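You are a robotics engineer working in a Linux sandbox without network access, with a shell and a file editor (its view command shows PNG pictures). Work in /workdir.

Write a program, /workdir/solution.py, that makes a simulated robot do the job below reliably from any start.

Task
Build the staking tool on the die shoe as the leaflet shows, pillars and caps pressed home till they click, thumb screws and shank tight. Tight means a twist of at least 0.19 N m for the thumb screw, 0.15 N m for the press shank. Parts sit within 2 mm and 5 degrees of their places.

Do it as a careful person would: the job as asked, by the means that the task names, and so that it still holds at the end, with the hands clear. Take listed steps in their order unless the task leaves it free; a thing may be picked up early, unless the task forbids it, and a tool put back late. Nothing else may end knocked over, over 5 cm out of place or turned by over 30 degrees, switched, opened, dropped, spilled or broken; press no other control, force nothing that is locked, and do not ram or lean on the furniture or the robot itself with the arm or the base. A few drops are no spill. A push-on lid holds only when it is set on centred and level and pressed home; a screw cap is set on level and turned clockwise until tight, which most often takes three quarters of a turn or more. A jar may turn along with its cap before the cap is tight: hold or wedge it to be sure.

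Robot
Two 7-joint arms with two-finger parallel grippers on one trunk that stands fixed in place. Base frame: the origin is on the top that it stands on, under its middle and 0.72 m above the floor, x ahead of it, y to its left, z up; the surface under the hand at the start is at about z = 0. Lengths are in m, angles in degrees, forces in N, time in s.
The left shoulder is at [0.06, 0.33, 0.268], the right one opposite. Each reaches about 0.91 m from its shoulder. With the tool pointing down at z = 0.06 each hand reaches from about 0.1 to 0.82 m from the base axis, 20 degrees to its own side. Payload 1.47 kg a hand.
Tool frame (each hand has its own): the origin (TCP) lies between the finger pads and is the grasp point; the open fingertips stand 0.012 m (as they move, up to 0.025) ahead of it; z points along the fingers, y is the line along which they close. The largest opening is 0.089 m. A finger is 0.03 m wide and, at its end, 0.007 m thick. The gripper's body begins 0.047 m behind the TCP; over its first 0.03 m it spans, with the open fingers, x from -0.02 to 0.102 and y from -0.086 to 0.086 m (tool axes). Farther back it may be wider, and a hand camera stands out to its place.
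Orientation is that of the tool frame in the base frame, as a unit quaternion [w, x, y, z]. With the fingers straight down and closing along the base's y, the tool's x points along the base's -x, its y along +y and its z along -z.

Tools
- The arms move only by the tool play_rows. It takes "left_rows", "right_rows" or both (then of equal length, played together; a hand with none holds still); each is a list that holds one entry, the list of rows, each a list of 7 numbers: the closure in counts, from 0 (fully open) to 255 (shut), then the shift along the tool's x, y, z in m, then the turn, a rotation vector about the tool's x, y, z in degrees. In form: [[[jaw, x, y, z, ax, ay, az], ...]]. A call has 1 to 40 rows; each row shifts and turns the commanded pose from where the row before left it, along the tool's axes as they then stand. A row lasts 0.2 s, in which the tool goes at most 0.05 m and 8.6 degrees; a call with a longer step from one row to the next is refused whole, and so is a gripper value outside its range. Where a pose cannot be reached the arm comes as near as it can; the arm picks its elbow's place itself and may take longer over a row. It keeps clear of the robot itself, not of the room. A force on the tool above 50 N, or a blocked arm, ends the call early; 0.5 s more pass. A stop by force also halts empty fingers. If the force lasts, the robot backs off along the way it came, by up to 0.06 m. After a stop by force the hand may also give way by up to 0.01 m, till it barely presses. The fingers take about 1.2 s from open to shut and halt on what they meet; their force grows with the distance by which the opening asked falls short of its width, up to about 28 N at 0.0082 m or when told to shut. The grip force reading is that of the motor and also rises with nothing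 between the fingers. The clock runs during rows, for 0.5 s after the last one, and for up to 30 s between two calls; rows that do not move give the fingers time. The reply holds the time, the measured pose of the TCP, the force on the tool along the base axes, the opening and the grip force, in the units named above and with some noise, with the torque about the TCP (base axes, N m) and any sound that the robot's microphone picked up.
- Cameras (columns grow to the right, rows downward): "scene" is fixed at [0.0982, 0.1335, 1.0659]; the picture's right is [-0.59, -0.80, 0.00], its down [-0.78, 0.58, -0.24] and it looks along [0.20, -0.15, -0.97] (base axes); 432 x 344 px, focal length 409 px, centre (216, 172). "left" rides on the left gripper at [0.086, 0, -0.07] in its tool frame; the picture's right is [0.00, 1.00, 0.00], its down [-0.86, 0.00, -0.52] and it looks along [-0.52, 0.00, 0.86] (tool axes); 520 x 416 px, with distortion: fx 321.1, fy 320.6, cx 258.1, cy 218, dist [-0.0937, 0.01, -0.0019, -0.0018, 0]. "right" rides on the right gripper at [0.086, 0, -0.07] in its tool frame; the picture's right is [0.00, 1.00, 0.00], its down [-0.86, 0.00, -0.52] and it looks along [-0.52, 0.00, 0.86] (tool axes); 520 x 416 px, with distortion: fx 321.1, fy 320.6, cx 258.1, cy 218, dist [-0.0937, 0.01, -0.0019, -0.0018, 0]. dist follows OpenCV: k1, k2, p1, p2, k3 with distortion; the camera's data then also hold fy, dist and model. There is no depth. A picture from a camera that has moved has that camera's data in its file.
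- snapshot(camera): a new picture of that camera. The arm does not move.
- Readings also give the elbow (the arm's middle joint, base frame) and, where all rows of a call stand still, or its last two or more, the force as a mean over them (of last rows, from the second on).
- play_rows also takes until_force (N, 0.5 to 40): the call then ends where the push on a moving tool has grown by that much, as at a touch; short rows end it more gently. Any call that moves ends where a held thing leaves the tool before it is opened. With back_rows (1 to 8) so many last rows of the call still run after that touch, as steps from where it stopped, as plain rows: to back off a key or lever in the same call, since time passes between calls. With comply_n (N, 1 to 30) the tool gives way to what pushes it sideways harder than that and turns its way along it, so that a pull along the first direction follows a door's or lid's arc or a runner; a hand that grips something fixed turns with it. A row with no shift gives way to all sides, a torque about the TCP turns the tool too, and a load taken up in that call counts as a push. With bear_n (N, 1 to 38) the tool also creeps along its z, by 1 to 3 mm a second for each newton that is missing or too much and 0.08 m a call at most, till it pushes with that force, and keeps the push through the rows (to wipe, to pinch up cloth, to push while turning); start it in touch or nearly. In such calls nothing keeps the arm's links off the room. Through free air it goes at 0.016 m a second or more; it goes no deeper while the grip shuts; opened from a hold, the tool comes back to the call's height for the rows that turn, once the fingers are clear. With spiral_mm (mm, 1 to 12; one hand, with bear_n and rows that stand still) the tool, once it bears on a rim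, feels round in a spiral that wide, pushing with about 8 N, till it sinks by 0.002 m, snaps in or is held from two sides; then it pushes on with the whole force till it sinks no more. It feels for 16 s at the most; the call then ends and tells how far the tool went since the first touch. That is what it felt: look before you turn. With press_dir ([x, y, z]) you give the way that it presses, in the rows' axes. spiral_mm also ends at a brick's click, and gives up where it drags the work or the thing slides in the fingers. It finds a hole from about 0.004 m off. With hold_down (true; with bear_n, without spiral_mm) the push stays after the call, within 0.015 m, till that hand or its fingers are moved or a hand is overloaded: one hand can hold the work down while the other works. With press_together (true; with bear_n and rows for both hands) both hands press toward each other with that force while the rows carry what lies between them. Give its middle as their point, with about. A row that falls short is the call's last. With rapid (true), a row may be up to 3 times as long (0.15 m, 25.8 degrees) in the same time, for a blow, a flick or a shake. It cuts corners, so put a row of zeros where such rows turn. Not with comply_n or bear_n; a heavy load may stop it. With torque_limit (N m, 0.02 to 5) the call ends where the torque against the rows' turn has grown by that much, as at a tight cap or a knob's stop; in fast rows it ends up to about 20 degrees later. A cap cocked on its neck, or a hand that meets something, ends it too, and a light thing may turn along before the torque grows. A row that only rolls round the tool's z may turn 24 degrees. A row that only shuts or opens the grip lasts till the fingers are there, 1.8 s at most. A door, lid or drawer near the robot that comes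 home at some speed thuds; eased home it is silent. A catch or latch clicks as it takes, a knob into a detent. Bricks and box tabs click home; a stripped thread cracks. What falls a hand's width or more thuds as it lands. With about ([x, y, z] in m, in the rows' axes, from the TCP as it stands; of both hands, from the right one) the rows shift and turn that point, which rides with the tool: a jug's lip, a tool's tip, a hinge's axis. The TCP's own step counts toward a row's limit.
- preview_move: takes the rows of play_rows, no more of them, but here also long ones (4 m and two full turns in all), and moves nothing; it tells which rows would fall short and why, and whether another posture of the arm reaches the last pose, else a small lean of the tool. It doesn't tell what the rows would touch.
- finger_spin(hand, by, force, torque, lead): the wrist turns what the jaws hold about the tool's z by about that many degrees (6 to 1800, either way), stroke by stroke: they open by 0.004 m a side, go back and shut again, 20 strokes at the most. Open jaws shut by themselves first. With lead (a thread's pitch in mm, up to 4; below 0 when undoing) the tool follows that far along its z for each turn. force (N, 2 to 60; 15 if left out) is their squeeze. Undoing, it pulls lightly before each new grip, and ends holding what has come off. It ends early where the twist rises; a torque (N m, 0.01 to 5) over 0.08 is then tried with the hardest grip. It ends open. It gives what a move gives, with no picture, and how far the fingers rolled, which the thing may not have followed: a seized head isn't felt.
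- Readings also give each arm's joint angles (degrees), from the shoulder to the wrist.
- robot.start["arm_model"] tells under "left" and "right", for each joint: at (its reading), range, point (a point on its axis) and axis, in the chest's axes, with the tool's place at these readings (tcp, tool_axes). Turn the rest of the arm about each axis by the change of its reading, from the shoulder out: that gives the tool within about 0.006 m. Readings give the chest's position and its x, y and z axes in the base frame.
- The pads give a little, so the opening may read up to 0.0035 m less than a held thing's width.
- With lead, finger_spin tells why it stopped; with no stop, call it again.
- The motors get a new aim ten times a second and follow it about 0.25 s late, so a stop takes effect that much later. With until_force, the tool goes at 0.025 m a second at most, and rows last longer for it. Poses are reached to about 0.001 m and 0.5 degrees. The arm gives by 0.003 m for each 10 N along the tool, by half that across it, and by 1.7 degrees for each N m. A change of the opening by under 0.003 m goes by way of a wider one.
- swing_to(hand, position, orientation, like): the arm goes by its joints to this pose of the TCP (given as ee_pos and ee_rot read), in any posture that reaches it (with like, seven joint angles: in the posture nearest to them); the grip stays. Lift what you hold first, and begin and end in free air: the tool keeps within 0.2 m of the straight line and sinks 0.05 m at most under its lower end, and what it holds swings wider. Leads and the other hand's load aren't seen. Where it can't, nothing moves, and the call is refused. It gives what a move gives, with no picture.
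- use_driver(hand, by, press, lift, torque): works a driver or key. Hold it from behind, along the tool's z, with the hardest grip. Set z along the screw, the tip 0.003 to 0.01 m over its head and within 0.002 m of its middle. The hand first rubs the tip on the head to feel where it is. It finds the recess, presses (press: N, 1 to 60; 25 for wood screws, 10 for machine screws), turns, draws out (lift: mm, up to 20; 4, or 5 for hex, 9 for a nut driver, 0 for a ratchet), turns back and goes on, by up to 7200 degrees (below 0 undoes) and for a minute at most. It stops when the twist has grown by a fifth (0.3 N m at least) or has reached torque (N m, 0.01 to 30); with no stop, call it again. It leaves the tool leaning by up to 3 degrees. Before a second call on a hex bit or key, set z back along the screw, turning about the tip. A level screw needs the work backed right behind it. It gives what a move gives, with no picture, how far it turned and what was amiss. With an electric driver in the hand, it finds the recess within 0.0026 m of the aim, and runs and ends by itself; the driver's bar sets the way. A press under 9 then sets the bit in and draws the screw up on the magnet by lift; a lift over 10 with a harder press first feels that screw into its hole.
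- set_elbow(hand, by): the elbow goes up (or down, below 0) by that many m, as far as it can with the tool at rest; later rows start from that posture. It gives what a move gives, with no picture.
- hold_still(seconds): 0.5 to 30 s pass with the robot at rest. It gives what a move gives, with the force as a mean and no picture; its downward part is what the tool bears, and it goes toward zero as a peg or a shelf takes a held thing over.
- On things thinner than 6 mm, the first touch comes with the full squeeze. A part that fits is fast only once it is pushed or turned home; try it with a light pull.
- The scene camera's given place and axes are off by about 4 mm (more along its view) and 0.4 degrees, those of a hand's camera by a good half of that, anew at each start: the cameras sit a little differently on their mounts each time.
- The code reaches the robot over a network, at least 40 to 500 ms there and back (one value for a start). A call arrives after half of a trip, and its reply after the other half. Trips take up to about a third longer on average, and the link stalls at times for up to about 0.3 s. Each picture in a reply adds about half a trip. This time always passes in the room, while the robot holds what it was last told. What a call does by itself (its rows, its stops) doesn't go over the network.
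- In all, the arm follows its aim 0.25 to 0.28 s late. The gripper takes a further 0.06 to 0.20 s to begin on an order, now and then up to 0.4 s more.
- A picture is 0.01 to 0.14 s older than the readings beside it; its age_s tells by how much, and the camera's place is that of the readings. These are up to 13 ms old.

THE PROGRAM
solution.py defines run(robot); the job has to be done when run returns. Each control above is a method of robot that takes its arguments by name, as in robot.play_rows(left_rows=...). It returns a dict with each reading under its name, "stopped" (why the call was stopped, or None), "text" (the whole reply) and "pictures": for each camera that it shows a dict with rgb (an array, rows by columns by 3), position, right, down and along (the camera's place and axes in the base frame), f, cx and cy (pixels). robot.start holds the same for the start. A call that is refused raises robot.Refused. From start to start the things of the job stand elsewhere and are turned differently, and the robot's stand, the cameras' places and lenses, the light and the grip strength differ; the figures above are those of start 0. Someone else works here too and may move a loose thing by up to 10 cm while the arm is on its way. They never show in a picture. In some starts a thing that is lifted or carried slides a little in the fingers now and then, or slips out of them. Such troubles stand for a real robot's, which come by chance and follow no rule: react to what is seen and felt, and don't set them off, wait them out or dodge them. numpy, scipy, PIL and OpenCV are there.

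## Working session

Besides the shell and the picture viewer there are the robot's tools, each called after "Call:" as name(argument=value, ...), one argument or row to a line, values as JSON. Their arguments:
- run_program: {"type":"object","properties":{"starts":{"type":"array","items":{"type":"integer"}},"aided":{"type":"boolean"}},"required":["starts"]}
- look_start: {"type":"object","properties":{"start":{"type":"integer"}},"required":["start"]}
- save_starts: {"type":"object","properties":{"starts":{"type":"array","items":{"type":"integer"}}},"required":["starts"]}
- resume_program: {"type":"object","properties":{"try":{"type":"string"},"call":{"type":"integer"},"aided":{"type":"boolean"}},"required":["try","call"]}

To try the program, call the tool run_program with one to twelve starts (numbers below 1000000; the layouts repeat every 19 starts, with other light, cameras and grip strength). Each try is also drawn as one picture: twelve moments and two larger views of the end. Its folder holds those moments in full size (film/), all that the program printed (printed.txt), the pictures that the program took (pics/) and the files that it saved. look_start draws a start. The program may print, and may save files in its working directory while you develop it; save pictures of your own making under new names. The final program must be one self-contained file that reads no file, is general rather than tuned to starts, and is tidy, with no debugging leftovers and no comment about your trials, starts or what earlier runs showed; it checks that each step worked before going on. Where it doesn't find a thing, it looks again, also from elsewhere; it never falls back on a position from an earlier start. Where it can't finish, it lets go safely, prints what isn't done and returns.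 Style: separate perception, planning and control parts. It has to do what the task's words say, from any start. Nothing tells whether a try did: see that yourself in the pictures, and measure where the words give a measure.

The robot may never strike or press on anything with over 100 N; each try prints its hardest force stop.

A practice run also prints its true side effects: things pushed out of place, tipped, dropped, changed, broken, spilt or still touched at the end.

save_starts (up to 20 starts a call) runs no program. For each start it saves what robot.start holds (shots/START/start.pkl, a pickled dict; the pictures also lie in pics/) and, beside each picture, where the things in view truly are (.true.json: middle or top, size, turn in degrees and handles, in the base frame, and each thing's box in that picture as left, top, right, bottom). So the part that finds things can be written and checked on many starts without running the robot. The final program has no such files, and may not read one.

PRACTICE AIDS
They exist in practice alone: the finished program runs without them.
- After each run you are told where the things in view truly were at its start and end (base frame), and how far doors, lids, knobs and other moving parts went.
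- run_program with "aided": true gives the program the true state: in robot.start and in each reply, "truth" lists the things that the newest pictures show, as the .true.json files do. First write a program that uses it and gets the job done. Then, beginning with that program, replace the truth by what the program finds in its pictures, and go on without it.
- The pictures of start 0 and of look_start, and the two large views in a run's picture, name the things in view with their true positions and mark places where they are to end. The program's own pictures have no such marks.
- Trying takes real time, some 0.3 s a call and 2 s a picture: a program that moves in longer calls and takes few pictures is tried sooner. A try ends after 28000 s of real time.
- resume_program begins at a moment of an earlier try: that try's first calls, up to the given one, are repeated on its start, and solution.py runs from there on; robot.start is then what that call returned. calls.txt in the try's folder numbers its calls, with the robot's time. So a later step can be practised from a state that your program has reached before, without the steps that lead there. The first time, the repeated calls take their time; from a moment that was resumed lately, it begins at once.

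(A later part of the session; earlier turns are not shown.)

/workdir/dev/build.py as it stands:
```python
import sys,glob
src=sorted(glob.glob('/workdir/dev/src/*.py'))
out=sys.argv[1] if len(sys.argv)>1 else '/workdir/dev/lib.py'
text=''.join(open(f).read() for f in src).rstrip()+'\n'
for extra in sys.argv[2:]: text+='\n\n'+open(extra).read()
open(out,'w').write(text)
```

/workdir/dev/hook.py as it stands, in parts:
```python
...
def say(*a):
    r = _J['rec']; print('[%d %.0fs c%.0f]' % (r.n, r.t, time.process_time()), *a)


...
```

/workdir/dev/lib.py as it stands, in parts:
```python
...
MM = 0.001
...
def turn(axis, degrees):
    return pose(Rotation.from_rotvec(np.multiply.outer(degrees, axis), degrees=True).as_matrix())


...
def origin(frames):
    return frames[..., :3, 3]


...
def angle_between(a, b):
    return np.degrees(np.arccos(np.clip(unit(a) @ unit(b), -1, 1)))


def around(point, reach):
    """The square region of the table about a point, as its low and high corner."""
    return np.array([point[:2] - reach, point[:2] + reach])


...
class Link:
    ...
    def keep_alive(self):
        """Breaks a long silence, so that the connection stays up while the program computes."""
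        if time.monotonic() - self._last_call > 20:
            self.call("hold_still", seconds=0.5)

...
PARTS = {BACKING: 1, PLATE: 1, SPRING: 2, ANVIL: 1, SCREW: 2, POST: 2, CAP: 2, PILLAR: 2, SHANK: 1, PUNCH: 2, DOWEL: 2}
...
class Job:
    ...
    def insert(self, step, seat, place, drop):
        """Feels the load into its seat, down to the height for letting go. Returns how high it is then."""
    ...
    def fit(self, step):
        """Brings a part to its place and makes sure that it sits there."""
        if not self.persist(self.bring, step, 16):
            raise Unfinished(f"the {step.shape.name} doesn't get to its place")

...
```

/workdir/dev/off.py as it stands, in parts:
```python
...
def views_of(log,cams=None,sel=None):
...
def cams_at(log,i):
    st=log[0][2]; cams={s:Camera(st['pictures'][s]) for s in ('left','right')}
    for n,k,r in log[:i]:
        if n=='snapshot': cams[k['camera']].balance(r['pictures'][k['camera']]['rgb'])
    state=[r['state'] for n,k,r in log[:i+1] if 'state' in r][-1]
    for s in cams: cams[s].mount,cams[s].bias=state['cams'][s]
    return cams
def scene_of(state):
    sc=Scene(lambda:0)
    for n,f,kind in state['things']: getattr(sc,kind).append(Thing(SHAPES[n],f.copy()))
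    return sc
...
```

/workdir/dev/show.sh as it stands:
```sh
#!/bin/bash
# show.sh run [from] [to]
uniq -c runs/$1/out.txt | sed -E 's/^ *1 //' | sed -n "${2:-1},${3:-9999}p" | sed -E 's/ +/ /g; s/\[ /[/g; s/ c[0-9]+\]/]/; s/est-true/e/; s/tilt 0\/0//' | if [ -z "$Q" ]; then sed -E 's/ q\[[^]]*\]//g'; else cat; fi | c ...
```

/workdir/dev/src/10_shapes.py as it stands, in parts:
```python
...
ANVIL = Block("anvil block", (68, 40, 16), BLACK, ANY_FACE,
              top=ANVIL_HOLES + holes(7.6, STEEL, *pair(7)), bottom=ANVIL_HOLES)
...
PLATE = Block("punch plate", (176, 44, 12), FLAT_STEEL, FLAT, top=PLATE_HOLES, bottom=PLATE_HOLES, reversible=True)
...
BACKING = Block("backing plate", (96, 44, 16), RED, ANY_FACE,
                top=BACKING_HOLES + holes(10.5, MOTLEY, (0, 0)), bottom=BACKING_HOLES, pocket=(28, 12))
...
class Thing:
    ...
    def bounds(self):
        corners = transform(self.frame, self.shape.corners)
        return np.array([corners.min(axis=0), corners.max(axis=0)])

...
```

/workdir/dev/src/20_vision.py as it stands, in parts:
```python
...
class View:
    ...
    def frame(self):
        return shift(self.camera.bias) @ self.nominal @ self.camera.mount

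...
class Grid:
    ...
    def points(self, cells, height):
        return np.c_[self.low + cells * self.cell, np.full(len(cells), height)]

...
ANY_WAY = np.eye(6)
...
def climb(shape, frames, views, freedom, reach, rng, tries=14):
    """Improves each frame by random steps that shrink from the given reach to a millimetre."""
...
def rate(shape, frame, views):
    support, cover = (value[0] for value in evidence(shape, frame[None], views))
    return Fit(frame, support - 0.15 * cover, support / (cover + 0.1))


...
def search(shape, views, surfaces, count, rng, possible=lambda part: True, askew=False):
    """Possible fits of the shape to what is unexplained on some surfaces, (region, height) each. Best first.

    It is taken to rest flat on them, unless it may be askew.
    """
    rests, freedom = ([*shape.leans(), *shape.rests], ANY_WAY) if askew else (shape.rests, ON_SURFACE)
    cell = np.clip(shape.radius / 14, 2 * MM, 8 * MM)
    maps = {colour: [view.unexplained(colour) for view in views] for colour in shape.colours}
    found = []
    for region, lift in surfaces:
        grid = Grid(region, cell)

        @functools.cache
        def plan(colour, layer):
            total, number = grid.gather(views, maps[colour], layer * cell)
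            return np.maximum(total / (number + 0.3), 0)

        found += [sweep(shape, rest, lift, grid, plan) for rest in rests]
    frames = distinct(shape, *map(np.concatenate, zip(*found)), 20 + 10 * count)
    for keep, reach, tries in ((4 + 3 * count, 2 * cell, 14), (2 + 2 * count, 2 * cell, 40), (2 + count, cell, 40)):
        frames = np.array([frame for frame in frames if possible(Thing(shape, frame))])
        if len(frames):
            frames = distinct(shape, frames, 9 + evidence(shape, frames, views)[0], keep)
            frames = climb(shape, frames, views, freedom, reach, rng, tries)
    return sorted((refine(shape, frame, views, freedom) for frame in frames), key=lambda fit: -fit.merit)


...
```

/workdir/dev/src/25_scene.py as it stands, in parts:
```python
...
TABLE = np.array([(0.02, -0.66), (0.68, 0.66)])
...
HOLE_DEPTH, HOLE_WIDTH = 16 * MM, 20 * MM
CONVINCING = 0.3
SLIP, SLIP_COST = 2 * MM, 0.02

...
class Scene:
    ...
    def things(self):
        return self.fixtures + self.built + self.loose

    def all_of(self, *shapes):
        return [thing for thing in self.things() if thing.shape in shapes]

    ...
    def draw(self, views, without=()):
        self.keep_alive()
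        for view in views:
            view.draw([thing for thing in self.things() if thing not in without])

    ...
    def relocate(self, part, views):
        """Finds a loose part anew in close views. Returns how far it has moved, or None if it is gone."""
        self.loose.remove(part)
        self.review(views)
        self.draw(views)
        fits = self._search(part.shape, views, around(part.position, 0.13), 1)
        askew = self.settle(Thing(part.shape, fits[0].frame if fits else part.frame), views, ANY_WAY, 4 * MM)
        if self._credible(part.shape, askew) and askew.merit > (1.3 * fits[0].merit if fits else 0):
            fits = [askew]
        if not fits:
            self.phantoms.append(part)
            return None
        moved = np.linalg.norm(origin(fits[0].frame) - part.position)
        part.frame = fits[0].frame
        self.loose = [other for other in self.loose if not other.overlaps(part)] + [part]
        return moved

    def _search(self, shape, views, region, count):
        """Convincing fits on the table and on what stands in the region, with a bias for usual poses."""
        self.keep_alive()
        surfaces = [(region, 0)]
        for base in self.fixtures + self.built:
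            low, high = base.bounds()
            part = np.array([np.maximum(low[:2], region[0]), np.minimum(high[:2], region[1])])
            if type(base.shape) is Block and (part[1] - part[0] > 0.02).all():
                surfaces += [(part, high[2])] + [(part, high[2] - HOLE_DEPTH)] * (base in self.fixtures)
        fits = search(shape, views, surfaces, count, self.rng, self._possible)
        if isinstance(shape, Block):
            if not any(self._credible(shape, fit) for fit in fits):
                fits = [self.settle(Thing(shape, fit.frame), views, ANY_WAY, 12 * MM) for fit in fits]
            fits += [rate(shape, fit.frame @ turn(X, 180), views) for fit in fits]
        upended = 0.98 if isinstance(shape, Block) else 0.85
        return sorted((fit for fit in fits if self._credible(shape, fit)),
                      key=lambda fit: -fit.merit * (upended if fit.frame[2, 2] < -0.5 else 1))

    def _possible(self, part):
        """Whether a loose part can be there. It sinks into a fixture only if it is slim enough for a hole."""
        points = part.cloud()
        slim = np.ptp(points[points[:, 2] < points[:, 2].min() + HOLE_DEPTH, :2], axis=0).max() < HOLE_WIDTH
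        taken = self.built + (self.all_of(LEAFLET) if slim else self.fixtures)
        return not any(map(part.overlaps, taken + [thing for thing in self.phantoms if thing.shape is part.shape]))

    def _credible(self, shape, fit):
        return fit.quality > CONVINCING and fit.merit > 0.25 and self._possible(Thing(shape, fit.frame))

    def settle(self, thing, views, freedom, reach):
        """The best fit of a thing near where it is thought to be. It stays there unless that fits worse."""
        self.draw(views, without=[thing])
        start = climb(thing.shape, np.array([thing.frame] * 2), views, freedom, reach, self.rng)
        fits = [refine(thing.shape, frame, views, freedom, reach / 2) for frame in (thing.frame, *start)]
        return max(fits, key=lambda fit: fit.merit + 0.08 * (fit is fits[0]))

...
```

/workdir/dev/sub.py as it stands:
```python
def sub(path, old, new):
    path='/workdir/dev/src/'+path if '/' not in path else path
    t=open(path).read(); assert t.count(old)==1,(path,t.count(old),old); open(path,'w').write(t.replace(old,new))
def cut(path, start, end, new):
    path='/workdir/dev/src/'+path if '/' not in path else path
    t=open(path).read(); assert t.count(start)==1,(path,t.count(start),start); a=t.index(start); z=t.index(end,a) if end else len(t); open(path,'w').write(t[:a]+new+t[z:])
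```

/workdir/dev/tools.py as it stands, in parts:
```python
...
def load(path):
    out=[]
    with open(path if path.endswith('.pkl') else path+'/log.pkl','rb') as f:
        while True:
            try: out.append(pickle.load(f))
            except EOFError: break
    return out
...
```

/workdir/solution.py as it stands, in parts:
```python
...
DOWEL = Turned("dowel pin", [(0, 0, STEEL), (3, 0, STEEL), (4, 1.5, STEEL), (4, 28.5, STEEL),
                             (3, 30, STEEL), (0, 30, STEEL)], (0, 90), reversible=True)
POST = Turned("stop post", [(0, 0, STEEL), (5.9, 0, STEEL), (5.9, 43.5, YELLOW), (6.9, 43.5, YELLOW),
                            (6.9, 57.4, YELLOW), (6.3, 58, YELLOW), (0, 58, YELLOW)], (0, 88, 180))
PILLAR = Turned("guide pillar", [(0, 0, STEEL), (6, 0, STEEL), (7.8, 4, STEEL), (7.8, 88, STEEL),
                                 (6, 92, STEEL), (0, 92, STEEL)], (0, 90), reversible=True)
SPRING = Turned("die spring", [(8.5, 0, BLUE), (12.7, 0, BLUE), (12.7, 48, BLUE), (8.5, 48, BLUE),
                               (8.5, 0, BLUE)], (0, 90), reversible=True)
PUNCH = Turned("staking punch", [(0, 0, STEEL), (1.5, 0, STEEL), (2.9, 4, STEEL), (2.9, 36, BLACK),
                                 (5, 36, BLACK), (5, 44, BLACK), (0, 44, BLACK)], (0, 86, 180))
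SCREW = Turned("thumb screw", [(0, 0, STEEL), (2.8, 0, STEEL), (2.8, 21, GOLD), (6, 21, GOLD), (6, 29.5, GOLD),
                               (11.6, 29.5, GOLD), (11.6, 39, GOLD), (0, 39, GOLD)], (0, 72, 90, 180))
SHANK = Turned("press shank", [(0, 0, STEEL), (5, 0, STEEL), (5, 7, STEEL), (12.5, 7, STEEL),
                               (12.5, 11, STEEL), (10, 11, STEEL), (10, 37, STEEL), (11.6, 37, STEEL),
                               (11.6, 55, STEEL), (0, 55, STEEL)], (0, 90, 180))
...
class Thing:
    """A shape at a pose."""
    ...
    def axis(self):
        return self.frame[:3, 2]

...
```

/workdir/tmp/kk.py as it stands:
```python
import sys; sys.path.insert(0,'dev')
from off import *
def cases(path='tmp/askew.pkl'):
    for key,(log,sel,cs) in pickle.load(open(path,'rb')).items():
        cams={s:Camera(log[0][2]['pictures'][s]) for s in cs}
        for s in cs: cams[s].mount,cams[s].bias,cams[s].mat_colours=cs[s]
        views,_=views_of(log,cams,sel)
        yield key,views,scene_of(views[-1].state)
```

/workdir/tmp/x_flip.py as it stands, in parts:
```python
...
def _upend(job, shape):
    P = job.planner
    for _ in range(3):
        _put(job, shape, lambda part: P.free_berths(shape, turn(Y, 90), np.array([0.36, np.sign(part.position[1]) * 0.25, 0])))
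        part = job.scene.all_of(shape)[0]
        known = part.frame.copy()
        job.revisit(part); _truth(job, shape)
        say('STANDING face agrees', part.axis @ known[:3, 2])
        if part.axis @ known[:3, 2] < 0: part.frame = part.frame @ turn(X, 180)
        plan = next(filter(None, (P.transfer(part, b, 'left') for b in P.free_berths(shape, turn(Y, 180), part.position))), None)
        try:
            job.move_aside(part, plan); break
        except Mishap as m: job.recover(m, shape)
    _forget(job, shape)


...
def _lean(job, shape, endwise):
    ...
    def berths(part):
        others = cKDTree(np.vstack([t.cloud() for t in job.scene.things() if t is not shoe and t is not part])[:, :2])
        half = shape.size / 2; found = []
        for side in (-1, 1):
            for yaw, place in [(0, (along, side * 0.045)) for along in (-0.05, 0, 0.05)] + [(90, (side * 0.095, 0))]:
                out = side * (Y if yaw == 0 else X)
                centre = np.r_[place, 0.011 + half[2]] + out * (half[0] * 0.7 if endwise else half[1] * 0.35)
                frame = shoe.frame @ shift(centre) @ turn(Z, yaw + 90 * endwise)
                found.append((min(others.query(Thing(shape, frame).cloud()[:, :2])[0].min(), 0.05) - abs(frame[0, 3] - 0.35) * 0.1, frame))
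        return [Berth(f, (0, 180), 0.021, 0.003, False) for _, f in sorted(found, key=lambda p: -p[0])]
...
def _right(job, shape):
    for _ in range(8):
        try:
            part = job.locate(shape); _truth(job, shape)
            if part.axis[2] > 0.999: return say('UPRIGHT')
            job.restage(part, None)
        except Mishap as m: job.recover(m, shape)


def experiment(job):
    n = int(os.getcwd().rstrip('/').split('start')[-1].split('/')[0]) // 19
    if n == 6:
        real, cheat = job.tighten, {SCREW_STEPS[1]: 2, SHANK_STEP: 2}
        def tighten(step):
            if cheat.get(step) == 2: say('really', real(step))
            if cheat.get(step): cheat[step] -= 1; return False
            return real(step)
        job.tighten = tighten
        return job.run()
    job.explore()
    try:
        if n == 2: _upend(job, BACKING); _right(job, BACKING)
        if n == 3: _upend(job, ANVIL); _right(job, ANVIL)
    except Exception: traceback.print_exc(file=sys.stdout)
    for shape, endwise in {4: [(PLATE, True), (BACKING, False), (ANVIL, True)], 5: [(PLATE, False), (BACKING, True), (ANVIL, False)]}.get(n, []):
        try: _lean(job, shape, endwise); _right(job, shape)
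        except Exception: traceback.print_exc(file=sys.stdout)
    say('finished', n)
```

```bash
cd /workdir && export OMP_NUM_THREADS=1 OPENBLAS_NUM_THREADS=1 && cat > tmp/ed.py <<'EOF'
import sys; sys.path.insert(0,'/workdir/dev')
from sub import *
cut('25_scene.py','    def _search(self','    def _possible','''    def _search(self, shape, views, region, count):
        """Convincing fits in the region, best first. One that is askew has to be clearly better than the rest."""
        fits = self._fits(shape, views, region, count, askew=False)
        if fits and fits[0].quality > CERTAIN:
            return fits
        least = ASKEW_ODDS * fits[0].merit if fits else 0
        return [fit for fit in self._fits(shape, views, region, 2, askew=True)
                if fit.quality > CERTAIN and fit.merit > least] + fits

    def _fits(self, shape, views, region, count, askew):
        """Credible fits on the table and on the blocks in the region, with a bias against upended ones."""
        self.keep_alive()
        surfaces = [(region, 0)]
        for base in self.things() if askew else self.fixtures + self.built:
            low, high = base.bounds()
            patch = np.array([np.maximum(low[:2], region[0]), np.minimum(high[:2], region[1])])
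            if type(base.shape) is Block and (patch[1] - patch[0] > 0.02).all():
                surfaces += [(patch, high[2])] + [(patch, high[2] - HOLE_DEPTH)] * (base in self.fixtures)
        fits, bias = search(shape, views, surfaces, count, self.rng, self._possible, askew), 0.85
        if isinstance(shape, Block):
            fits, bias = fits + [rate(shape, fit.frame @ turn(X, 180), views) for fit in fits], 0.98
        return sorted((fit for fit in fits if self._credible(shape, fit)),
                      key=lambda fit: -fit.merit * (bias if fit.frame[2, 2] < -0.5 else 1))

''')
sub('25_scene.py','CONVINCING = 0.3\n','CONVINCING, CERTAIN, ASKEW_ODDS = 0.3, 0.6, 1.3\n')
sub('25_scene.py','askew.merit > (1.3 * fits[0].merit','askew.merit > (ASKEW_ODDS * fits[0].merit')
sub('25_scene.py','''        return not any(map(part.overlaps, taken + [thing for thing in self.phantoms if thing.shape is part.shape]))''',
'''        phantoms = [thing for thing in self.phantoms if thing.shape is part.shape]
        return points[:, 2].min() > -5 * MM and not any(map(part.overlaps, taken + phantoms))''')
EOF
python tmp/ed.py && python dev/build.py && cat > tmp/k3.py <<'EOF'
# phantoms of the askew stage, and flat qualities, on exploration views
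import sys; sys.path.insert(0,'dev')
from off import *
for run in sys.argv[1:]:
    log=load('runs/'+run); snaps=[i for i,e in enumerate(log) if e[0]=='snapshot']
    first=next(i for i in snaps if sum(k=='loose' for _,_,k in log[i][2]['state']['things'])>5)
    cams=cams_at(log,first); views,_=views_of(log,cams,[i for i in snaps if i<first][5:])
    sc=scene_of(log[first][2]['state']); del log
    print(run,len(sc.loose))
    sc.draw(views)
    for shape in PARTS:
        t0=time.time()
        flat=sc._fits(shape,views,TABLE,1,False); t1=time.time(); ask=sc._fits(shape,views,TABLE,2,True)
        f=lambda fs:['m%.2f q%.2f %s t%.0f'%(f.merit,f.quality,(origin(f.frame)*1000).round(),angle_between(f.frame[:3,2],Z)) for f in fs[:2]]
        if flat or ask: print('  ',shape.name,'%.0f+%.0fs'%(t1-t0,time.time()-t1),f(flat),'|',f(ask))
EOF
(python tmp/k3.py 033_start39 033_start43 033_start80 > tmp/o1.txt 2>&1 &  python tmp/k3.py 033_start60 033_start64 033_start104 > tmp/o2.txt 2>&1; wait); cat tmp/o1.txt tmp/o2.txt
```

```text
033_start39 16
   die spring 1+3s ['m3.07 q0.60 [303.  34.  24.] t0', 'm1.70 q0.50 [174.  -8.  24.] t0'] | ['m3.06 q0.60 [303.  34.  24.] t0', 'm1.68 q0.50 [174.  -8.  24.] t0']
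   dowel pin 1+2s ['m0.76 q0.50 [592. 366.  15.] t0'] | ['m0.82 q0.53 [592. 366.  15.] t1']
033_start43 17
   die spring 1+3s ['m3.07 q0.58 [283. -20.  24.] t0', 'm1.78 q0.59 [115. -58.  24.] t0'] | ['m3.05 q0.58 [283. -20.  24.] t0', 'm1.80 q0.60 [115. -58.  24.] t0']
   dowel pin 1+2s ['m0.91 q0.50 [237. 521.  15.] t0'] | ['m0.91 q0.50 [237. 521.  15.] t1']
033_start80 18
   die spring 1+3s ['m2.80 q0.57 [430. 111.  24.] t0', 'm2.48 q0.52 [233. -65.  24.] t0'] | ['m2.93 q0.59 [430. 111.  24.] t0', 'm2.46 q0.51 [233. -65.  24.] t0']
033_start60 18
   die spring 1+3s ['m2.31 q0.56 [368. -15.  24.] t0', 'm1.40 q0.53 [ 258. -218.   24.] t0'] | ['m2.32 q0.56 [368. -15.  24.] t0', 'm1.39 q0.53 [ 258. -218.   24.] t0']
   dowel pin 1+2s [] | ['m0.70 q0.33 [442. 368.   9.] t66']
033_start64 18
   backing plate 1+2s ['m0.45 q0.32 [  48. -607.    8.] t0', 'm0.43 q0.31 [  48. -607.    8.] t0'] | ['m0.54 q0.36 [  46. -607.    7.] t4', 'm0.52 q0.34 [  46. -607.    7.] t176']
   die spring 1+3s ['m2.60 q0.53 [ 296. -150.   24.] t0', 'm1.63 q0.54 [ 474. -149.   24.] t0'] | ['m2.54 q0.52 [ 296. -150.   24.] t0', 'm1.68 q0.56 [ 474. -149.   24.] t0']
   staking punch 1+4s [] | ['m0.35 q0.39 [ 533. -138.    5.] t98']
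   dowel pin 1+2s ['m0.44 q0.31 [545. 256.   4.] t90'] | ['m0.59 q0.35 [546. 257.   5.] t88', 'm0.56 q0.38 [544. 257.  11.] t63']
033_start104 18
   punch plate 1+4s ['m3.66 q0.57 [ 442. -339.    6.] t0', 'm3.66 q0.57 [ 442. -339.    6.] t180'] | ['m3.64 q0.56 [ 442. -339.    6.] t0', 'm3.64 q0.56 [ 442. -339.    6.] t180']
   die spring 1+3s ['m2.12 q0.53 [ 173. -315.   24.] t0', 'm1.64 q0.64 [ 317. -394.   24.] t0'] | ['m2.12 q0.53 [ 173. -315.   24.] t0', 'm1.66 q0.64 [ 317. -394.   24.] t0']
   guide pillar 1+2s ['m0.35 q0.44 [423. 235.  50.] t0'] | ['m0.39 q0.47 [424. 234.  50.] t0', 'm0.35 q0.42 [422. 285.  61.] t3']
```

```bash
cd /workdir && export OMP_NUM_THREADS=1 OPENBLAS_NUM_THREADS=1 && cat > tmp/k2.py <<'EOF'
import sys; sys.path.insert(0,'tmp')
from kk import *
names={128:PLATE,132:PLATE,173:BACKING,353:ANVIL,357:ANVIL,139:PLATE,315:BACKING,319:BACKING,425:ANVIL}
for (run,e),views,sc in cases():
    shape=names[e]; t=[t for v in views for t in v.truth if t['name']==shape.name][0]
    res=[]; t0=time.time()
    for rep in range(6):
        sc.loose=[p for p in sc.loose if p.shape is not shape]; sc.draw(views)
        fits=sc._search(shape,views,around(np.array(t['centre']),0.2),1)
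        res+=['q%.2f e%.0f t%.0f'%(f.quality,np.linalg.norm(origin(f.frame)-t['centre'])*1000,angle_between(f.frame[:3,2],Z)) for f in fits[:1]] or ['-']
    print(e,shape.name,t['tilt'],'%.1fs'%((time.time()-t0)/6),res)
EOF
python tmp/k2.py
```

```text
128 punch plate 8 1.7s ['q0.98 e1 t8', 'q0.98 e1 t8', 'q0.98 e1 t8', 'q0.98 e1 t8', 'q0.97 e1 t8', 'q0.48 e12 t0']
132 punch plate 8 1.4s ['q0.50 e13 t0', 'q0.98 e1 t8', 'q0.98 e1 t8', 'q0.88 e1 t7', 'q0.98 e1 t8', 'q0.98 e1 t8']
173 backing plate 42 2.0s ['q1.03 e0 t41', 'q1.03 e0 t41', 'q1.03 e0 t41', 'q1.02 e0 t41', 'q1.03 e0 t41', 'q1.03 e0 t41']
353 anvil block 20 2.3s ['q0.91 e1 t20', 'q0.91 e1 t20', 'q0.91 e1 t20', 'q0.91 e1 t20', 'q0.91 e1 t20', 'q0.91 e1 t20']
357 anvil block 20 2.0s ['q0.94 e1 t20', 'q0.94 e1 t20', 'q0.94 e1 t20', 'q0.94 e1 t20', 'q0.94 e1 t20', 'q0.94 e1 t20']
139 punch plate 42 1.5s ['q0.90 e0 t41', '-', 'q0.90 e0 t41', 'q0.90 e0 t41', '-', '-']
315 backing plate 14 1.6s ['q1.07 e0 t14', 'q1.07 e0 t14', 'q1.07 e0 t14', 'q1.07 e0 t14', 'q1.07 e0 t14', 'q1.07 e0 t14']
319 backing plate 14 1.4s ['q1.08 e1 t14', 'q1.08 e1 t14', 'q1.08 e1 t14', 'q1.08 e1 t14', 'q1.08 e1 t14', 'q1.08 e1 t14']
425 anvil block 13 2.2s ['-', '-', '-', '-', '-', '-']
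```

```bash
cd /workdir && export OMP_NUM_THREADS=1 OPENBLAS_NUM_THREADS=1 && cat > tmp/ed.py <<'EOF'
import sys; sys.path.insert(0,'/workdir/dev')
from sub import *
sub('20_vision.py','climb(shape, frames, views, freedom, reach, rng, tries)','climb(shape, frames, views, freedom, reach, rng, tries * (3 if askew else 1))')
sub('25_scene.py','self.settle(Thing(part.shape, fits[0].frame if fits else part.frame), views, ANY_WAY, 4 * MM)','self.settle(part, views, ANY_WAY, 4 * MM)')
sub('/workdir/tmp/x_flip.py','''        half = shape.size / 2; found = []
''','''        rest = turn(Y, 90) if isinstance(shape, Turned) else np.eye(4)
        half = np.abs(rest[:3, :3] @ shape.size) / 2; found = []
''')
sub('/workdir/tmp/x_flip.py','''half[0] * 0.7 if endwise''','''half[0] * (0.7 if isinstance(shape, Block) else 0.45) if endwise''')
sub('/workdir/tmp/x_flip.py','''turn(Z, yaw + 90 * endwise)
''','''turn(Z, yaw + 90 * endwise) @ rest
''')
sub('/workdir/tmp/x_flip.py','''            if part.axis[2] > 0.999: return say('UPRIGHT')
''','''            if (abs(part.axis[2]) > 0.999 or abs(part.axis[2]) < 0.1) and part.bounds()[0, 2] < 0.003: return say('FLAT')
''')
sub('/workdir/tmp/x_flip.py','''(ANVIL, False)]}''','''(ANVIL, False)],
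                           7: [(PILLAR, True), (POST, True), (SHANK, True), (SCREW, True)], 8: [(SPRING, True), (PUNCH, True), (DOWEL, True), (PILLAR, True)]}''')
sub('/workdir/tmp/x_flip.py','''    part = job.scene.all_of(shape)[0]
    job.scene.loose.remove(part)
''','''    part = [p for p in job.scene.loose if p.shape is shape][-1]
    job.scene.loose.remove(part)
''')
sub('/workdir/tmp/x_flip.py','''if n == 6:''','''if n == 6:''')
EOF
python tmp/ed.py && python dev/build.py && python tmp/k2.py && python dev/build.py solution.py dev/hook.py tmp/x_flip.py
```

```text
128 punch plate 8 2.9s ['q0.98 e1 t8', 'q0.98 e1 t8', 'q0.98 e1 t8', 'q0.98 e1 t8', 'q0.98 e1 t8', 'q0.98 e1 t8']
132 punch plate 8 2.3s ['q0.98 e1 t8', 'q0.98 e1 t8', 'q0.98 e1 t8', 'q0.99 e1 t8', 'q0.98 e1 t8', 'q0.98 e1 t8']
173 backing plate 42 3.0s ['q1.03 e0 t41', 'q1.04 e0 t41', 'q1.03 e0 t41', 'q1.02 e0 t41', 'q1.03 e0 t41', 'q1.01 e0 t41']
353 anvil block 20 3.4s ['q0.91 e1 t20', 'q0.91 e1 t20', 'q0.91 e1 t20', 'q0.92 e1 t20', 'q0.91 e1 t20', 'q0.92 e1 t20']
357 anvil block 20 2.9s ['q0.94 e1 t20', 'q0.94 e1 t20', 'q0.94 e1 t20', 'q0.94 e1 t20', 'q0.94 e1 t20', 'q0.94 e1 t20']
139 punch plate 42 2.3s ['-', 'q0.90 e0 t41', 'q0.90 e0 t41', 'q0.90 e0 t41', '-', 'q0.90 e0 t41']
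315 backing plate 14 2.6s ['q1.07 e0 t14', 'q1.07 e0 t14', 'q1.07 e0 t14', 'q1.07 e0 t14', 'q1.07 e0 t14', 'q1.07 e0 t14']
319 backing plate 14 2.1s ['q1.08 e1 t14', 'q1.08 e1 t14', 'q1.08 e1 t14', 'q1.08 e1 t14', 'q1.08 e1 t14', 'q1.08 e1 t14']
425 anvil block 13 3.2s ['-', '-', '-', '-', '-', '-']
```

Call:
run_program(
  starts=[80,104,99,137,161,114],
  aided=true,
)

```text
start 80: the program ran to its end; ended at 564 s after 286 calls; force stops 0; side effects: none; picture: runs/034_start80/film.png
truly, at the start (base frame, m): anvil block middle [0.121, 0.077, 0.008], turned -23.0 degrees; punch plate middle [0.365, -0.086, 0.006], turned -169.0 degrees; dowel pin middle [0.172, 0.234, 0.015], turned -6.0 degrees; stop post middle [0.405, 0.275, 0.029], turned 150.0 degrees; die spring middle [0.232, -0.064, 0.024], turned -82.0 degrees; staking punch middle [0.442, 0.294, 0.004], turned 83.0 degrees; dowel pin middle [0.233, 0.257, 0.015], turned -112.0 degrees; stop post middle [0.419, 0.187, 0.029], turned -132.0 degrees; die spring middle [0.43, 0.111, 0.024], turned -9.0 degrees; staking punch middle [0.358, 0.19, 0.004], turned 80.0 degrees; guide pillar middle [0.373, 0.435, 0.05], turned -90.0 degrees; thumb screw middle [0.208, 0.308, 0.02], turned 123.0 degrees; guide pillar middle [0.373, 0.385, 0.05], turned -90.0 degrees; thumb screw middle [0.136, 0.191, 0.02], turned -83.0 degrees; press shank middle [0.352, 0.151, 0.012], turned -84.0 degrees; leaflet middle [0.579, 0.119, 0.133], turned -90.0 degrees
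truly, at the end (base frame, m): anvil block middle [0.401, -0.401, 0.008], turned -15.0 degrees; punch plate middle [0.461, -0.26, 0.006], turned 180.0 degrees; backing plate middle [0.326, -0.091, 0.008], turned 84.0 degrees; dowel pin middle [0.172, 0.234, 0.015], turned -6.0 degrees; stop post middle [0.405, 0.275, 0.029], turned 150.0 degrees; die spring middle [0.232, -0.064, 0.024], turned -82.0 degrees; staking punch middle [0.442, 0.294, 0.004], turned 83.0 degrees; dowel pin middle [0.233, 0.257, 0.015], turned -112.0 degrees; stop post middle [0.419, 0.187, 0.029], turned -132.0 degrees; die spring middle [0.43, 0.111, 0.024], turned -9.0 degrees; staking punch middle [0.358, 0.19, 0.004], turned 80.0 degrees; guide pillar middle [0.373, 0.435, 0.05], turned -90.0 degrees; thumb screw middle [0.208, 0.308, 0.02], turned 123.0 degrees; pillar cap middle [0.288, -0.314, 0.008], turned -125.0 degrees; guide pillar middle [0.373, 0.385, 0.05], turned -90.0 degrees; thumb screw middle [0.136, 0.191, 0.02], turned -83.0 degrees
left 21 troubles 0

start 104: the program ran to its end; ended at 669 s after 338 calls; force stops 0; side effects: none; picture: runs/034_start104/film.png
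truly, at the start (base frame, m): anvil block middle [0.188, -0.113, 0.008], turned -1.0 degrees; punch plate middle [0.442, -0.339, 0.006], turned -91.0 degrees; backing plate middle [0.242, -0.486, 0.008], turned -120.0 degrees; dowel pin middle [0.455, 0.229, 0.015], turned 12.0 degrees; stop post middle [0.195, 0.207, 0.029], turned -168.0 degrees; die spring middle [0.173, -0.315, 0.024], turned -99.0 degrees; staking punch middle [0.468, 0.013, 0.004], turned 172.0 degrees; die spring middle [0.317, -0.394, 0.024], turned 56.0 degrees; staking punch middle [0.401, 0.063, 0.004], turned -17.0 degrees; guide pillar middle [0.423, 0.285, 0.05], turned -90.0 degrees; thumb screw middle [0.406, -0.107, 0.02], turned -165.0 degrees; pillar cap middle [0.358, -0.456, 0.008], turned 70.0 degrees; guide pillar middle [0.423, 0.235, 0.05], turned -90.0 degrees; pillar cap middle [0.53, -0.291, 0.008], turned -85.0 degrees; press shank middle [0.448, 0.352, 0.028], turned 118.0 degrees; leaflet middle [0.618, 0.025, 0.133], turned -89.0 degrees
truly, at the end (base frame, m): anvil block middle [0.252, 0.005, 0.008], turned -90.0 degrees; punch plate middle [0.249, -0.247, 0.006], turned 90.0 degrees; backing plate middle [0.48, -0.419, 0.008], turned 45.0 degrees; stop post middle [0.195, 0.207, 0.029], turned -168.0 degrees; die spring middle [0.173, -0.315, 0.024], turned -99.0 degrees; staking punch middle [0.468, 0.013, 0.004], turned 172.0 degrees; dowel pin middle [0.279, 0.117, 0.015], turned 156.0 degrees; stop post middle [0.189, -0.04, 0.029], turned -72.0 degrees; die spring middle [0.317, -0.394, 0.024], turned 56.0 degrees; staking punch middle [0.401, 0.063, 0.004], turned -17.0 degrees; guide pillar middle [0.423, 0.285, 0.05], turned -90.0 degrees; thumb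 screw middle [0.406, -0.107, 0.02], turned -165.0 degrees; guide pillar middle [0.423, 0.235, 0.05], turned -90.0 degrees; thumb screw middle [0.237, 0.049, 0.02], turned -19.0 degrees; press shank middle [0.448, 0.352, 0.028], turned 118.0 degrees; leaflet middle [0.618, 0.025, 0.133], turned -89.0 degrees
left 21 troubles 0

start 99: the program ran to its end; ended at 695 s after 401 calls; force stops 0; side effects: none; picture: runs/034_start99/film.png
truly, at the start (base frame, m): punch plate middle [0.365, -0.086, 0.006], turned -169.0 degrees; backing plate middle [0.197, -0.308, 0.008], turned -178.0 degrees; dowel pin middle [0.172, 0.234, 0.015], turned -6.0 degrees; stop post middle [0.405, 0.275, 0.029], turned 150.0 degrees; die spring middle [0.232, -0.064, 0.024], turned -82.0 degrees; staking punch middle [0.442, 0.294, 0.004], turned 83.0 degrees; dowel pin middle [0.233, 0.257, 0.015], turned -112.0 degrees; stop post middle [0.419, 0.187, 0.029], turned -132.0 degrees; die spring middle [0.43, 0.111, 0.024], turned -9.0 degrees; staking punch middle [0.358, 0.19, 0.004], turned 80.0 degrees; guide pillar middle [0.373, 0.435, 0.05], turned -90.0 degrees; thumb screw middle [0.208, 0.308, 0.02], turned 123.0 degrees; pillar cap middle [0.288, -0.314, 0.008], turned -125.0 degrees; guide pillar middle [0.373, 0.385, 0.05], turned -90.0 degrees; thumb screw middle [0.136, 0.191, 0.02], turned -83.0 degrees; pillar cap middle [0.246, -0.162, 0.008], turned 20.0 degrees
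truly, at the end (base frame, m): anvil block middle [0.325, -0.038, 0.008], turned -94.0 degrees; punch plate middle [0.213, 0.1, 0.019], turned -90.0 degrees; backing plate middle [0.359, -0.099, 0.008], turned -150.0 degrees; dowel pin middle [0.172, 0.234, 0.015], turned -6.0 degrees; stop post middle [0.405, 0.275, 0.029], turned 150.0 degrees; die spring middle [0.232, -0.064, 0.024], turned -82.0 degrees; staking punch middle [0.442, 0.294, 0.004], turned 83.0 degrees; dowel pin middle [0.233, 0.257, 0.015], turned -112.0 degrees; stop post middle [0.419, 0.187, 0.029], turned -132.0 degrees; die spring middle [0.43, 0.111, 0.024], turned -9.0 degrees; staking punch middle [0.358, 0.19, 0.004], turned 80.0 degrees; guide pillar middle [0.373, 0.435, 0.05], turned -90.0 degrees; thumb screw middle [0.208, 0.308, 0.02], turned 123.0 degrees; pillar cap middle [0.288, -0.314, 0.008], turned -125.0 degrees; guide pillar middle [0.373, 0.385, 0.05], turned -90.0 degrees; thumb screw middle [0.136, 0.191, 0.02], turned -83.0 degrees
left 21 troubles 0

start 137: the program ran to its end; ended at 1268 s after 798 calls; force stops 0; side effects: none; picture: runs/034_start137/film.png
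truly, at the start (base frame, m): anvil block middle [0.121, 0.077, 0.008], turned -23.0 degrees; punch plate middle [0.365, -0.086, 0.006], turned -169.0 degrees; stop post middle [0.405, 0.275, 0.029], turned 150.0 degrees; die spring middle [0.232, -0.064, 0.024], turned -82.0 degrees; staking punch middle [0.442, 0.294, 0.004], turned 83.0 degrees; stop post middle [0.419, 0.187, 0.029], turned -132.0 degrees; die spring middle [0.43, 0.111, 0.024], turned -9.0 degrees; staking punch middle [0.358, 0.19, 0.004], turned 80.0 degrees; guide pillar middle [0.373, 0.435, 0.05], turned -90.0 degrees; thumb screw middle [0.208, 0.308, 0.02], turned 123.0 degrees; guide pillar middle [0.373, 0.385, 0.05], turned -90.0 degrees; thumb screw middle [0.136, 0.191, 0.02], turned -83.0 degrees; pillar cap middle [0.246, -0.162, 0.008], turned 20.0 degrees; press shank middle [0.352, 0.151, 0.012], turned -84.0 degrees; leaflet middle [0.579, 0.119, 0.133], turned -90.0 degrees; left click button middle [0.323, 0.539, 0.009], turned -87.0 degrees
truly, at the end (base frame, m): anvil block middle [0.121, 0.077, 0.008], turned -23.0 degrees; punch plate middle [0.365, -0.086, 0.006], turned -169.0 degrees; backing plate middle [0.197, -0.308, 0.008], turned -178.0 degrees; stop post middle [0.405, 0.275, 0.029], turned 150.0 degrees; die spring middle [0.232, -0.064, 0.024], turned -82.0 degrees; stop post middle [0.419, 0.187, 0.029], turned -132.0 degrees; die spring middle [0.43, 0.111, 0.024], turned -9.0 degrees; staking punch middle [0.358, 0.191, 0.005], turned 80.0 degrees; guide pillar middle [0.373, 0.435, 0.05], turned -90.0 degrees; thumb screw middle [0.34, 0.121, 0.009], turned -27.0 degrees; pillar cap middle [0.288, -0.314, 0.008], turned -125.0 degrees; guide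 pillar middle [0.373, 0.385, 0.05], turned -90.0 degrees; thumb screw middle [0.401, -0.3, 0.02], turned -19.0 degrees; pillar cap middle [0.246, -0.162, 0.008], turned 20.0 degrees; press shank middle [0.328, 0.096, 0.023], turned -78.0 degrees; wide yellow plug middle [0.284, -0.616, 0.005], turned 0.0 degrees
left 21 troubles 1

start 161: the program ran to its end; ended at 571 s after 333 calls; force stops 0; side effects: none; picture: runs/034_start161/film.png
truly, at the start (base frame, m): anvil block middle [0.188, -0.113, 0.008], turned -1.0 degrees; punch plate middle [0.442, -0.339, 0.006], turned -91.0 degrees; dowel pin middle [0.455, 0.229, 0.015], turned 12.0 degrees; stop post middle [0.195, 0.207, 0.029], turned -168.0 degrees; die spring middle [0.173, -0.315, 0.024], turned -99.0 degrees; staking punch middle [0.468, 0.013, 0.004], turned 172.0 degrees; dowel pin middle [0.279, 0.117, 0.015], turned 156.0 degrees; stop post middle [0.189, -0.04, 0.029], turned -72.0 degrees; die spring middle [0.317, -0.394, 0.024], turned 56.0 degrees; staking punch middle [0.401, 0.063, 0.004], turned -17.0 degrees; guide pillar middle [0.423, 0.285, 0.05], turned -90.0 degrees; thumb screw middle [0.406, -0.107, 0.02], turned -165.0 degrees; pillar cap middle [0.358, -0.456, 0.008], turned 70.0 degrees; guide pillar middle [0.423, 0.235, 0.05], turned -90.0 degrees; thumb screw middle [0.237, 0.049, 0.02], turned -19.0 degrees; pillar cap middle [0.53, -0.291, 0.008], turned -85.0 degrees
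truly, at the end (base frame, m): anvil block middle [0.188, -0.113, 0.008], turned -1.0 degrees; punch plate middle [0.442, -0.339, 0.006], turned -91.0 degrees; backing plate middle [0.243, -0.486, 0.008], turned -120.0 degrees; stop post middle [0.195, 0.207, 0.029], turned -168.0 degrees; die spring middle [0.319, -0.28, 0.024], turned 171.0 degrees; stop post middle [0.189, -0.04, 0.029], turned -72.0 degrees; die spring middle [0.317, -0.394, 0.024], turned 56.0 degrees; guide pillar middle [0.24, -0.219, 0.046], turned -160.0 degrees; pillar cap middle [0.358, -0.456, 0.008], turned 70.0 degrees; guide pillar middle [0.318, -0.168, 0.021], turned -132.0 degrees; thumb screw middle [0.237, 0.049, 0.02], turned -19.0 degrees; leaflet middle [0.618, 0.025, 0.133], turned -89.0 degrees
left 21 troubles 0

start 114: the program ran to its end; ended at 2254 s after 938 calls; force stops 0; side effects: none; picture: runs/034_start114/film.png
truly, at the start (base frame, m): anvil block middle [0.424, -0.009, 0.008], turned 169.0 degrees; punch plate middle [0.429, -0.344, 0.006], turned -71.0 degrees; backing plate middle [0.28, -0.35, 0.008], turned 39.0 degrees; dowel pin middle [0.569, 0.206, 0.015], turned 123.0 degrees; stop post middle [0.416, -0.142, 0.029], turned -15.0 degrees; die spring middle [0.192, -0.014, 0.024], turned -108.0 degrees; staking punch middle [0.209, 0.367, 0.004], turned 62.0 degrees; dowel pin middle [0.295, 0.333, 0.015], turned -110.0 degrees; stop post middle [0.49, 0.263, 0.029], turned 170.0 degrees; die spring middle [0.299, -0.457, 0.024], turned -134.0 degrees; staking punch middle [0.459, 0.054, 0.004], turned -48.0 degrees; guide pillar middle [0.423, 0.285, 0.05], turned -90.0 degrees; thumb screw middle [0.46, 0.127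, 0.02], turned 23.0 degrees; guide pillar middle [0.423, 0.235, 0.05], turned -90.0 degrees; thumb screw middle [0.253, 0.117, 0.02], turned 132.0 degrees; pillar cap middle [0.184, -0.161, 0.008], turned -132.0 degrees
truly, at the end (base frame, m): anvil block middle [0.319, -0.05, 0.028], turned -90.0 degrees; punch plate middle [0.318, -0.051, 0.074], turned 90.0 degrees; backing plate middle [0.318, -0.051, 0.088], turned 90.0 degrees; die spring middle [0.318, -0.122, 0.044], turned -126.0 degrees; die spring middle [0.317, 0.022, 0.044], turned 10.0 degrees; guide pillar middle [0.318, 0.022, 0.05], turned -133.0 degrees; thumb screw middle [0.318, -0.018, 0.094], turned 90.0 degrees; pillar cap middle [0.318, 0.022, 0.094], turned 31.0 degrees; guide pillar middle [0.318, -0.122, 0.05], turned -133.0 degrees; thumb screw middle [0.318, -0.084, 0.094], turned 80.0 degrees; pillar cap middle [0.318, -0.122, 0.094], turned -164.0 degrees; press shank middle [0.318, -0.051, 0.117], turned -166.0 degrees
left 0 troubles 1
```

```bash
cd /workdir && for s in 80 104 99; do echo == $s; W=150 dev/show.sh 034_start$s 6 | grep -v "track\|push\|settle\|pick op" | cut -c1-150 | head -48; done
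```

```text
== 80
[98 185s] take_stock 24 views: plate[197 -309 8] t0 plate[366 -87 6] t0 spring[430 111 24] t0 spring[233 -65 24] t0 block[121 76 8] t0 screw[136 191 2
[102 192s] relocate plate[366 -87 6] t0 moved 0.1 e [0.7 -0.6 0.2] 
[102 192s] transfer cost 0.5 grip c0.2 tip[0. -3.4] drop-0.0 | l c0.1 lean0 op58 | l c0.1 lean0 op58
[119 220s] FORGOTTEN punch plate
[127 230s] take_stock 3 views: plate[376 49 18] t8
[127 230s] TRUE [([0.376, 0.049, 0.018], 8, -180.0)]
[131 240s] relocate plate[376 49 18] t8 moved 0.2 e [-0. 0.1 -0.3] tilt 8/8
[131 240s] TRUE [([0.376, 0.049, 0.018], 8, -180.0)]
[131 240s] transfer cost 0.6 grip c0.2 tip[0. -3.4] drop0.0 | r c0.1 lean8 op58 | r c0.1 lean0 op58
[163 301s] relocate plate[461 -260 6] t0 moved 1.3 e [0.3 -0.1 0.2] 
[163 301s] TRUE [([0.461, -0.26, 0.006], 0, 180.0)]
[163 301s] FLAT
[176 327s] relocate plate[197 -309 8] t0 moved 0.1 e [0.1 -0.7 0.1] 
[176 327s] transfer cost 2.7 grip c1.2 tip[2.3 -0.8] drop0.0 | l c1.0 lean15 op58 | l c0.5 lean15 op58
[193 359s] FORGOTTEN backing plate
[201 370s] take_stock 3 views: plate[326 49 20] t41
[201 370s] TRUE [([0.325, 0.05, 0.02], 40, 90.0)]
[205 380s] relocate plate[325 49 20] t41 moved 0.3 e [0.4 -0.5 0.1] tilt 41/40
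[205 380s] TRUE [([0.325, 0.05, 0.02], 40, 90.0)]
 4 [205 380s] transfer NONE
[205 380s] shove l c0.7 lean15 op0 stroke [-0.1 -150. 0. ]
[220 441s] relocate plate[326 -91 8] t0 moved 15.6 e [0.3 0.1 0. ] 
[220 441s] TRUE [([0.326, -0.091, 0.008], 0, 84.0)]
[220 441s] FLAT
[233 467s] relocate block[122 76 8] t0 moved 0.2 e [0.5 -0.6 0. ] 
[233 467s] transfer cost 1.0 grip c0.3 tip[6. -3.5] drop0.0 | r c0.1 lean0 op54 | r c0.4 lean0 op54
[250 496s] FORGOTTEN anvil block
[258 509s] take_stock 3 views: block[337 49 19] t21
[258 509s] TRUE [([0.336, 0.05, 0.02], 21, 0.0)]
[262 519s] relocate block[337 50 20] t21 moved 0.4 e [1. -0.3 -0.4] tilt 21/21
[262 519s] TRUE [([0.336, 0.05, 0.02], 21, 0.0)]
[262 519s] transfer cost 1.4 grip c0.5 tip[6. -3.5] drop0.0 | r c0.1 lean21 op54 | r c0.8 lean0 op54
[262 519s] transfer cost 3.0 grip c2.1 tip[-7.6 -4.8] drop0.0 | r c0.1 lean24 op54 | r c0.7 lean45 op54
[286 564s] relocate block[402 -401 8] t0 moved 1.8 e [0.6 0.1 0.1] 
[286 564s] TRUE [([0.401, -0.401, 0.008], 0, -15.0)]
[286 564s] FLAT
[286 564s] finished 4
[286 564s] end; rss MB 845
== 104
[93 166s] take_stock 24 views: plate[243 -486 8] t0 plate[442 -339 6] t0 spring[173 -315 24] t0 spring[317 -394 24] t0 block[188 -114 8] t0 screw[237 
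[105 189s] relocate plate[442 -339 6] t0 moved 0.4 e [-0. 0.2 0.2] 
[105 189s] transfer cost 2.8 grip c1.7 tip[4. 0.4] drop3.0 | r c0.1 lean15 op58 | r c0.9 lean15 op58
[124 221s] FORGOTTEN punch plate
[140 246s] take_stock 3 views: plate[263 -99 19] t41
[140 246s] TRUE [([0.263, -0.099, 0.019], 41, 90.0)]
[144 253s] relocate plate[263 -99 19] t41 moved 0.5 e [-0. -0.1 -0. ] tilt 41/41
[144 253s] TRUE [([0.263, -0.099, 0.019], 41, 90.0)]
 2 [144 253s] transfer NONE
[144 253s] shove l c0.9 lean0 op0 stroke [-0.1 -150. 0. ]
[159 306s] relocate plate[249 -247 6] t0 moved 18.6 e [0.5 -0.2 0.2] 
[159 306s] TRUE [([0.249, -0.247, 0.006], 0, 90.0)]
[159 306s] FLAT
[170 325s] relocate plate[243 -486 8] t0 moved 0.2 e [0.7 -0.2 0.1] 
[170 325s] transfer cost 5.9 grip c2.2 tip[7.9 2.3] drop0.0 | r c3.2 lean30 op58 | r c0.3 lean30 op58
[188 355s] FORGOTTEN backing plate
[204 379s] take_stock 3 views: plate[318 -179 20] t14
[204 379s] TRUE [([0.318, -0.179, 0.02], 14, 90.0)]
[208 387s] relocate plate[318 -180 20] t14 moved 0.2 e [0.2 -0.5 -0.4] tilt 14/14
[208 387s] TRUE [([0.318, -0.179, 0.02], 14, 90.0)]
[208 387s] transfer cost 3.2 grip c1.7 tip[-7.9 2.3] drop0.0 | r c1.2 lean16 op58 | r c0.2 lean30 op58
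[208 387s] transfer cost 3.6 grip c2.4 tip[-8. -2.3] drop0.0 | r c0.5 lean31 op58 | r c0.4 lean45 op58
[239 444s] relocate plate[480 -420 8] t0 moved 0.6 e [0.3 -0.5 0. ] 
[239 444s] TRUE [([0.48, -0.419, 0.008], 0, 45.0)]
[239 444s] FLAT
[251 465s] relocate block[188 -114 8] t0 moved 0.2 e [0.1 -0.6 0.1] 
[251 465s] transfer cost 1.9 grip c1.1 tip[0. 2.8] drop0.0 | l c0.5 lean0 op54 | l c0.3 lean0 op54
[269 495s] FORGOTTEN anvil block
[286 520s] take_stock 3 views: block[262 -51 20] t48
[286 520s] TRUE [([0.262, -0.051, 0.02], 46, -90.0)]
[290 528s] relocate block[262 -52 19] t46 moved 1.1 e [0.1 -0.8 -0.7] tilt 46/46
[290 528s] TRUE [([0.262, -0.051, 0.02], 46, -90.0)]
 2 [290 528s] transfer NONE
 2 [290 528s] transfer NONE
[290 528s] shove r c0.8 lean0 op0 stroke [-0. -50. 0.]
[312 588s] relocate block[257 -90 18] t35 moved 13.1 e [0.8 0.1 -0. ] tilt 35/35
[312 588s] TRUE [([0.256, -0.09, 0.018], 35, -90.0)]
 2 [312 588s] transfer NONE
 2 [312 588s] transfer NONE
[312 588s] shove l c0.6 lean0 op0 stroke [0. 50. 0.]
[325 630s] relocate block[254 -42 17] t32 moved 3.5 e [0.2 -0.2 0.1] tilt 32/32
[325 630s] TRUE [([0.254, -0.042, 0.017], 32, -90.0)]
[325 630s] transfer cost 32.2 grip c2.0 tip[-0.7 2.6] drop0.0 | l c29.7 lean35 op44 | l c0.5 lean15 op54
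[325 630s] transfer NONE
[325 630s] transfer NONE
[325 630s] shove l c0.3 lean0 op0 stroke [0. 50. 0.]
[338 669s] relocate block[252 5 8] t0 moved 9.7 e [0.4 0.2 0. ] 
[338 669s] TRUE [([0.252, 0.005, 0.008], 0, -90.0)]
== 99
[97 183s] take_stock 24 views: plate[197 -309 8] t0 plate[366 -87 6] t0 spring[233 -65 24] t0 spring[430 111 24] t0 block[121 76 8] t0 screw[136 191 2
[101 189s] relocate plate[365 -87 6] t0 moved 0.4 e [0.4 -0.5 0.2] 
[101 189s] transfer cost 0.9 grip c0.2 tip[0. -3.4] drop0.0 | r c0.0 lean0 op58 | r c0.4 lean0 op58
[125 232s] FORGOTTEN punch plate
[134 244s] take_stock 3 views: 
[134 244s] TRUE [([0.213, 0.1, 0.019], 41, -90.0)]
[184 318s] take_stock 18 views: 
[231 389s] take_stock 18 views: 
[276 456s] take_stock 18 views: 
Traceback (most recent call last):
 File "solution.py", line 2474, in experiment
 try: _lean(job, shape, endwise); _right(job, shape)
 ~~~~~~^^^^^^^^^^^^
 File "solution.py", line 2451, in _right
 part = job.locate(shape); _truth(job, shape)
 File "solution.py", line 1997, in locate
 raise Unfinished(f"no {shape.name} is to be found")
<run_path>.Unfinished: no punch plate is to be found
[282 471s] relocate plate[197 -309 8] t0 moved 0.5 e [-0.3 -0.7 0.1] 
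[282 471s] transfer cost 2.4 grip c1.2 tip[2.3 -0.8] drop0.0 | l c1.0 lean15 op58 | l c0.2 lean15 op58
[299 501s] FORGOTTEN backing plate
[316 529s] take_stock 3 views: plate[348 49 19] t14
[316 529s] TRUE [([0.348, 0.049, 0.019], 14, 180.0)]
[320 538s] relocate plate[348 49 20] t14 moved 0.2 e [0.5 -0.2 0.6] tilt 14/14
[320 538s] TRUE [([0.348, 0.049, 0.019], 14, 180.0)]
[320 538s] transfer cost 0.5 grip c0.2 tip[0. -2.8] drop0.0 | r c0.1 lean14 op58 | r c0.2 lean0 op58
[320 538s] transfer cost 3.1 grip c2.4 tip[8.6 -5.7] drop0.0 | r c0.3 lean31 op58 | r c0.3 lean45 op58
[343 572s] relocate plate[360 -100 8] t0 moved 0.4 e [0.6 -1.1 0. ] 
[343 572s] TRUE [([0.359, -0.099, 0.008], 0, -150.0)]
[343 572s] FLAT
[347 579s] relocate block[122 76 8] t0 moved 0.3 e [0.5 -0.8 0.1] 
[347 579s] transfer cost 1.0 grip c0.1 tip[0. -2.8] drop0.0 | r c0.5 lean0 op54 | r c0.1 lean0 op54
[364 606s] FORGOTTEN anvil block
[381 632s] take_stock 3 views: block[325 50 19] t45
[381 632s] TRUE [([0.325, 0.051, 0.02], 44, -90.0)]
[385 642s] relocate block[325 50 19] t46 moved 0.5 e [0.2 -0.7 -0.7] tilt 46/44
[385 642s] TRUE [([0.325, 0.051, 0.02], 44, -90.0)]
 4 [385 642s] transfer NONE
[385 642s] shove l c0.6 lean15 op0 stroke [-0. -100. 0.]
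[401 695s] relocate block[325 -38 8] t0 moved 16.0 e [-0.2 -0.4 0. ] 
[401 695s] TRUE [([0.325, -0.038, 0.008], 0, -94.0)]
[401 695s] FLAT
[401 695s] finished 5
[401 695s] end; rss MB 720
```

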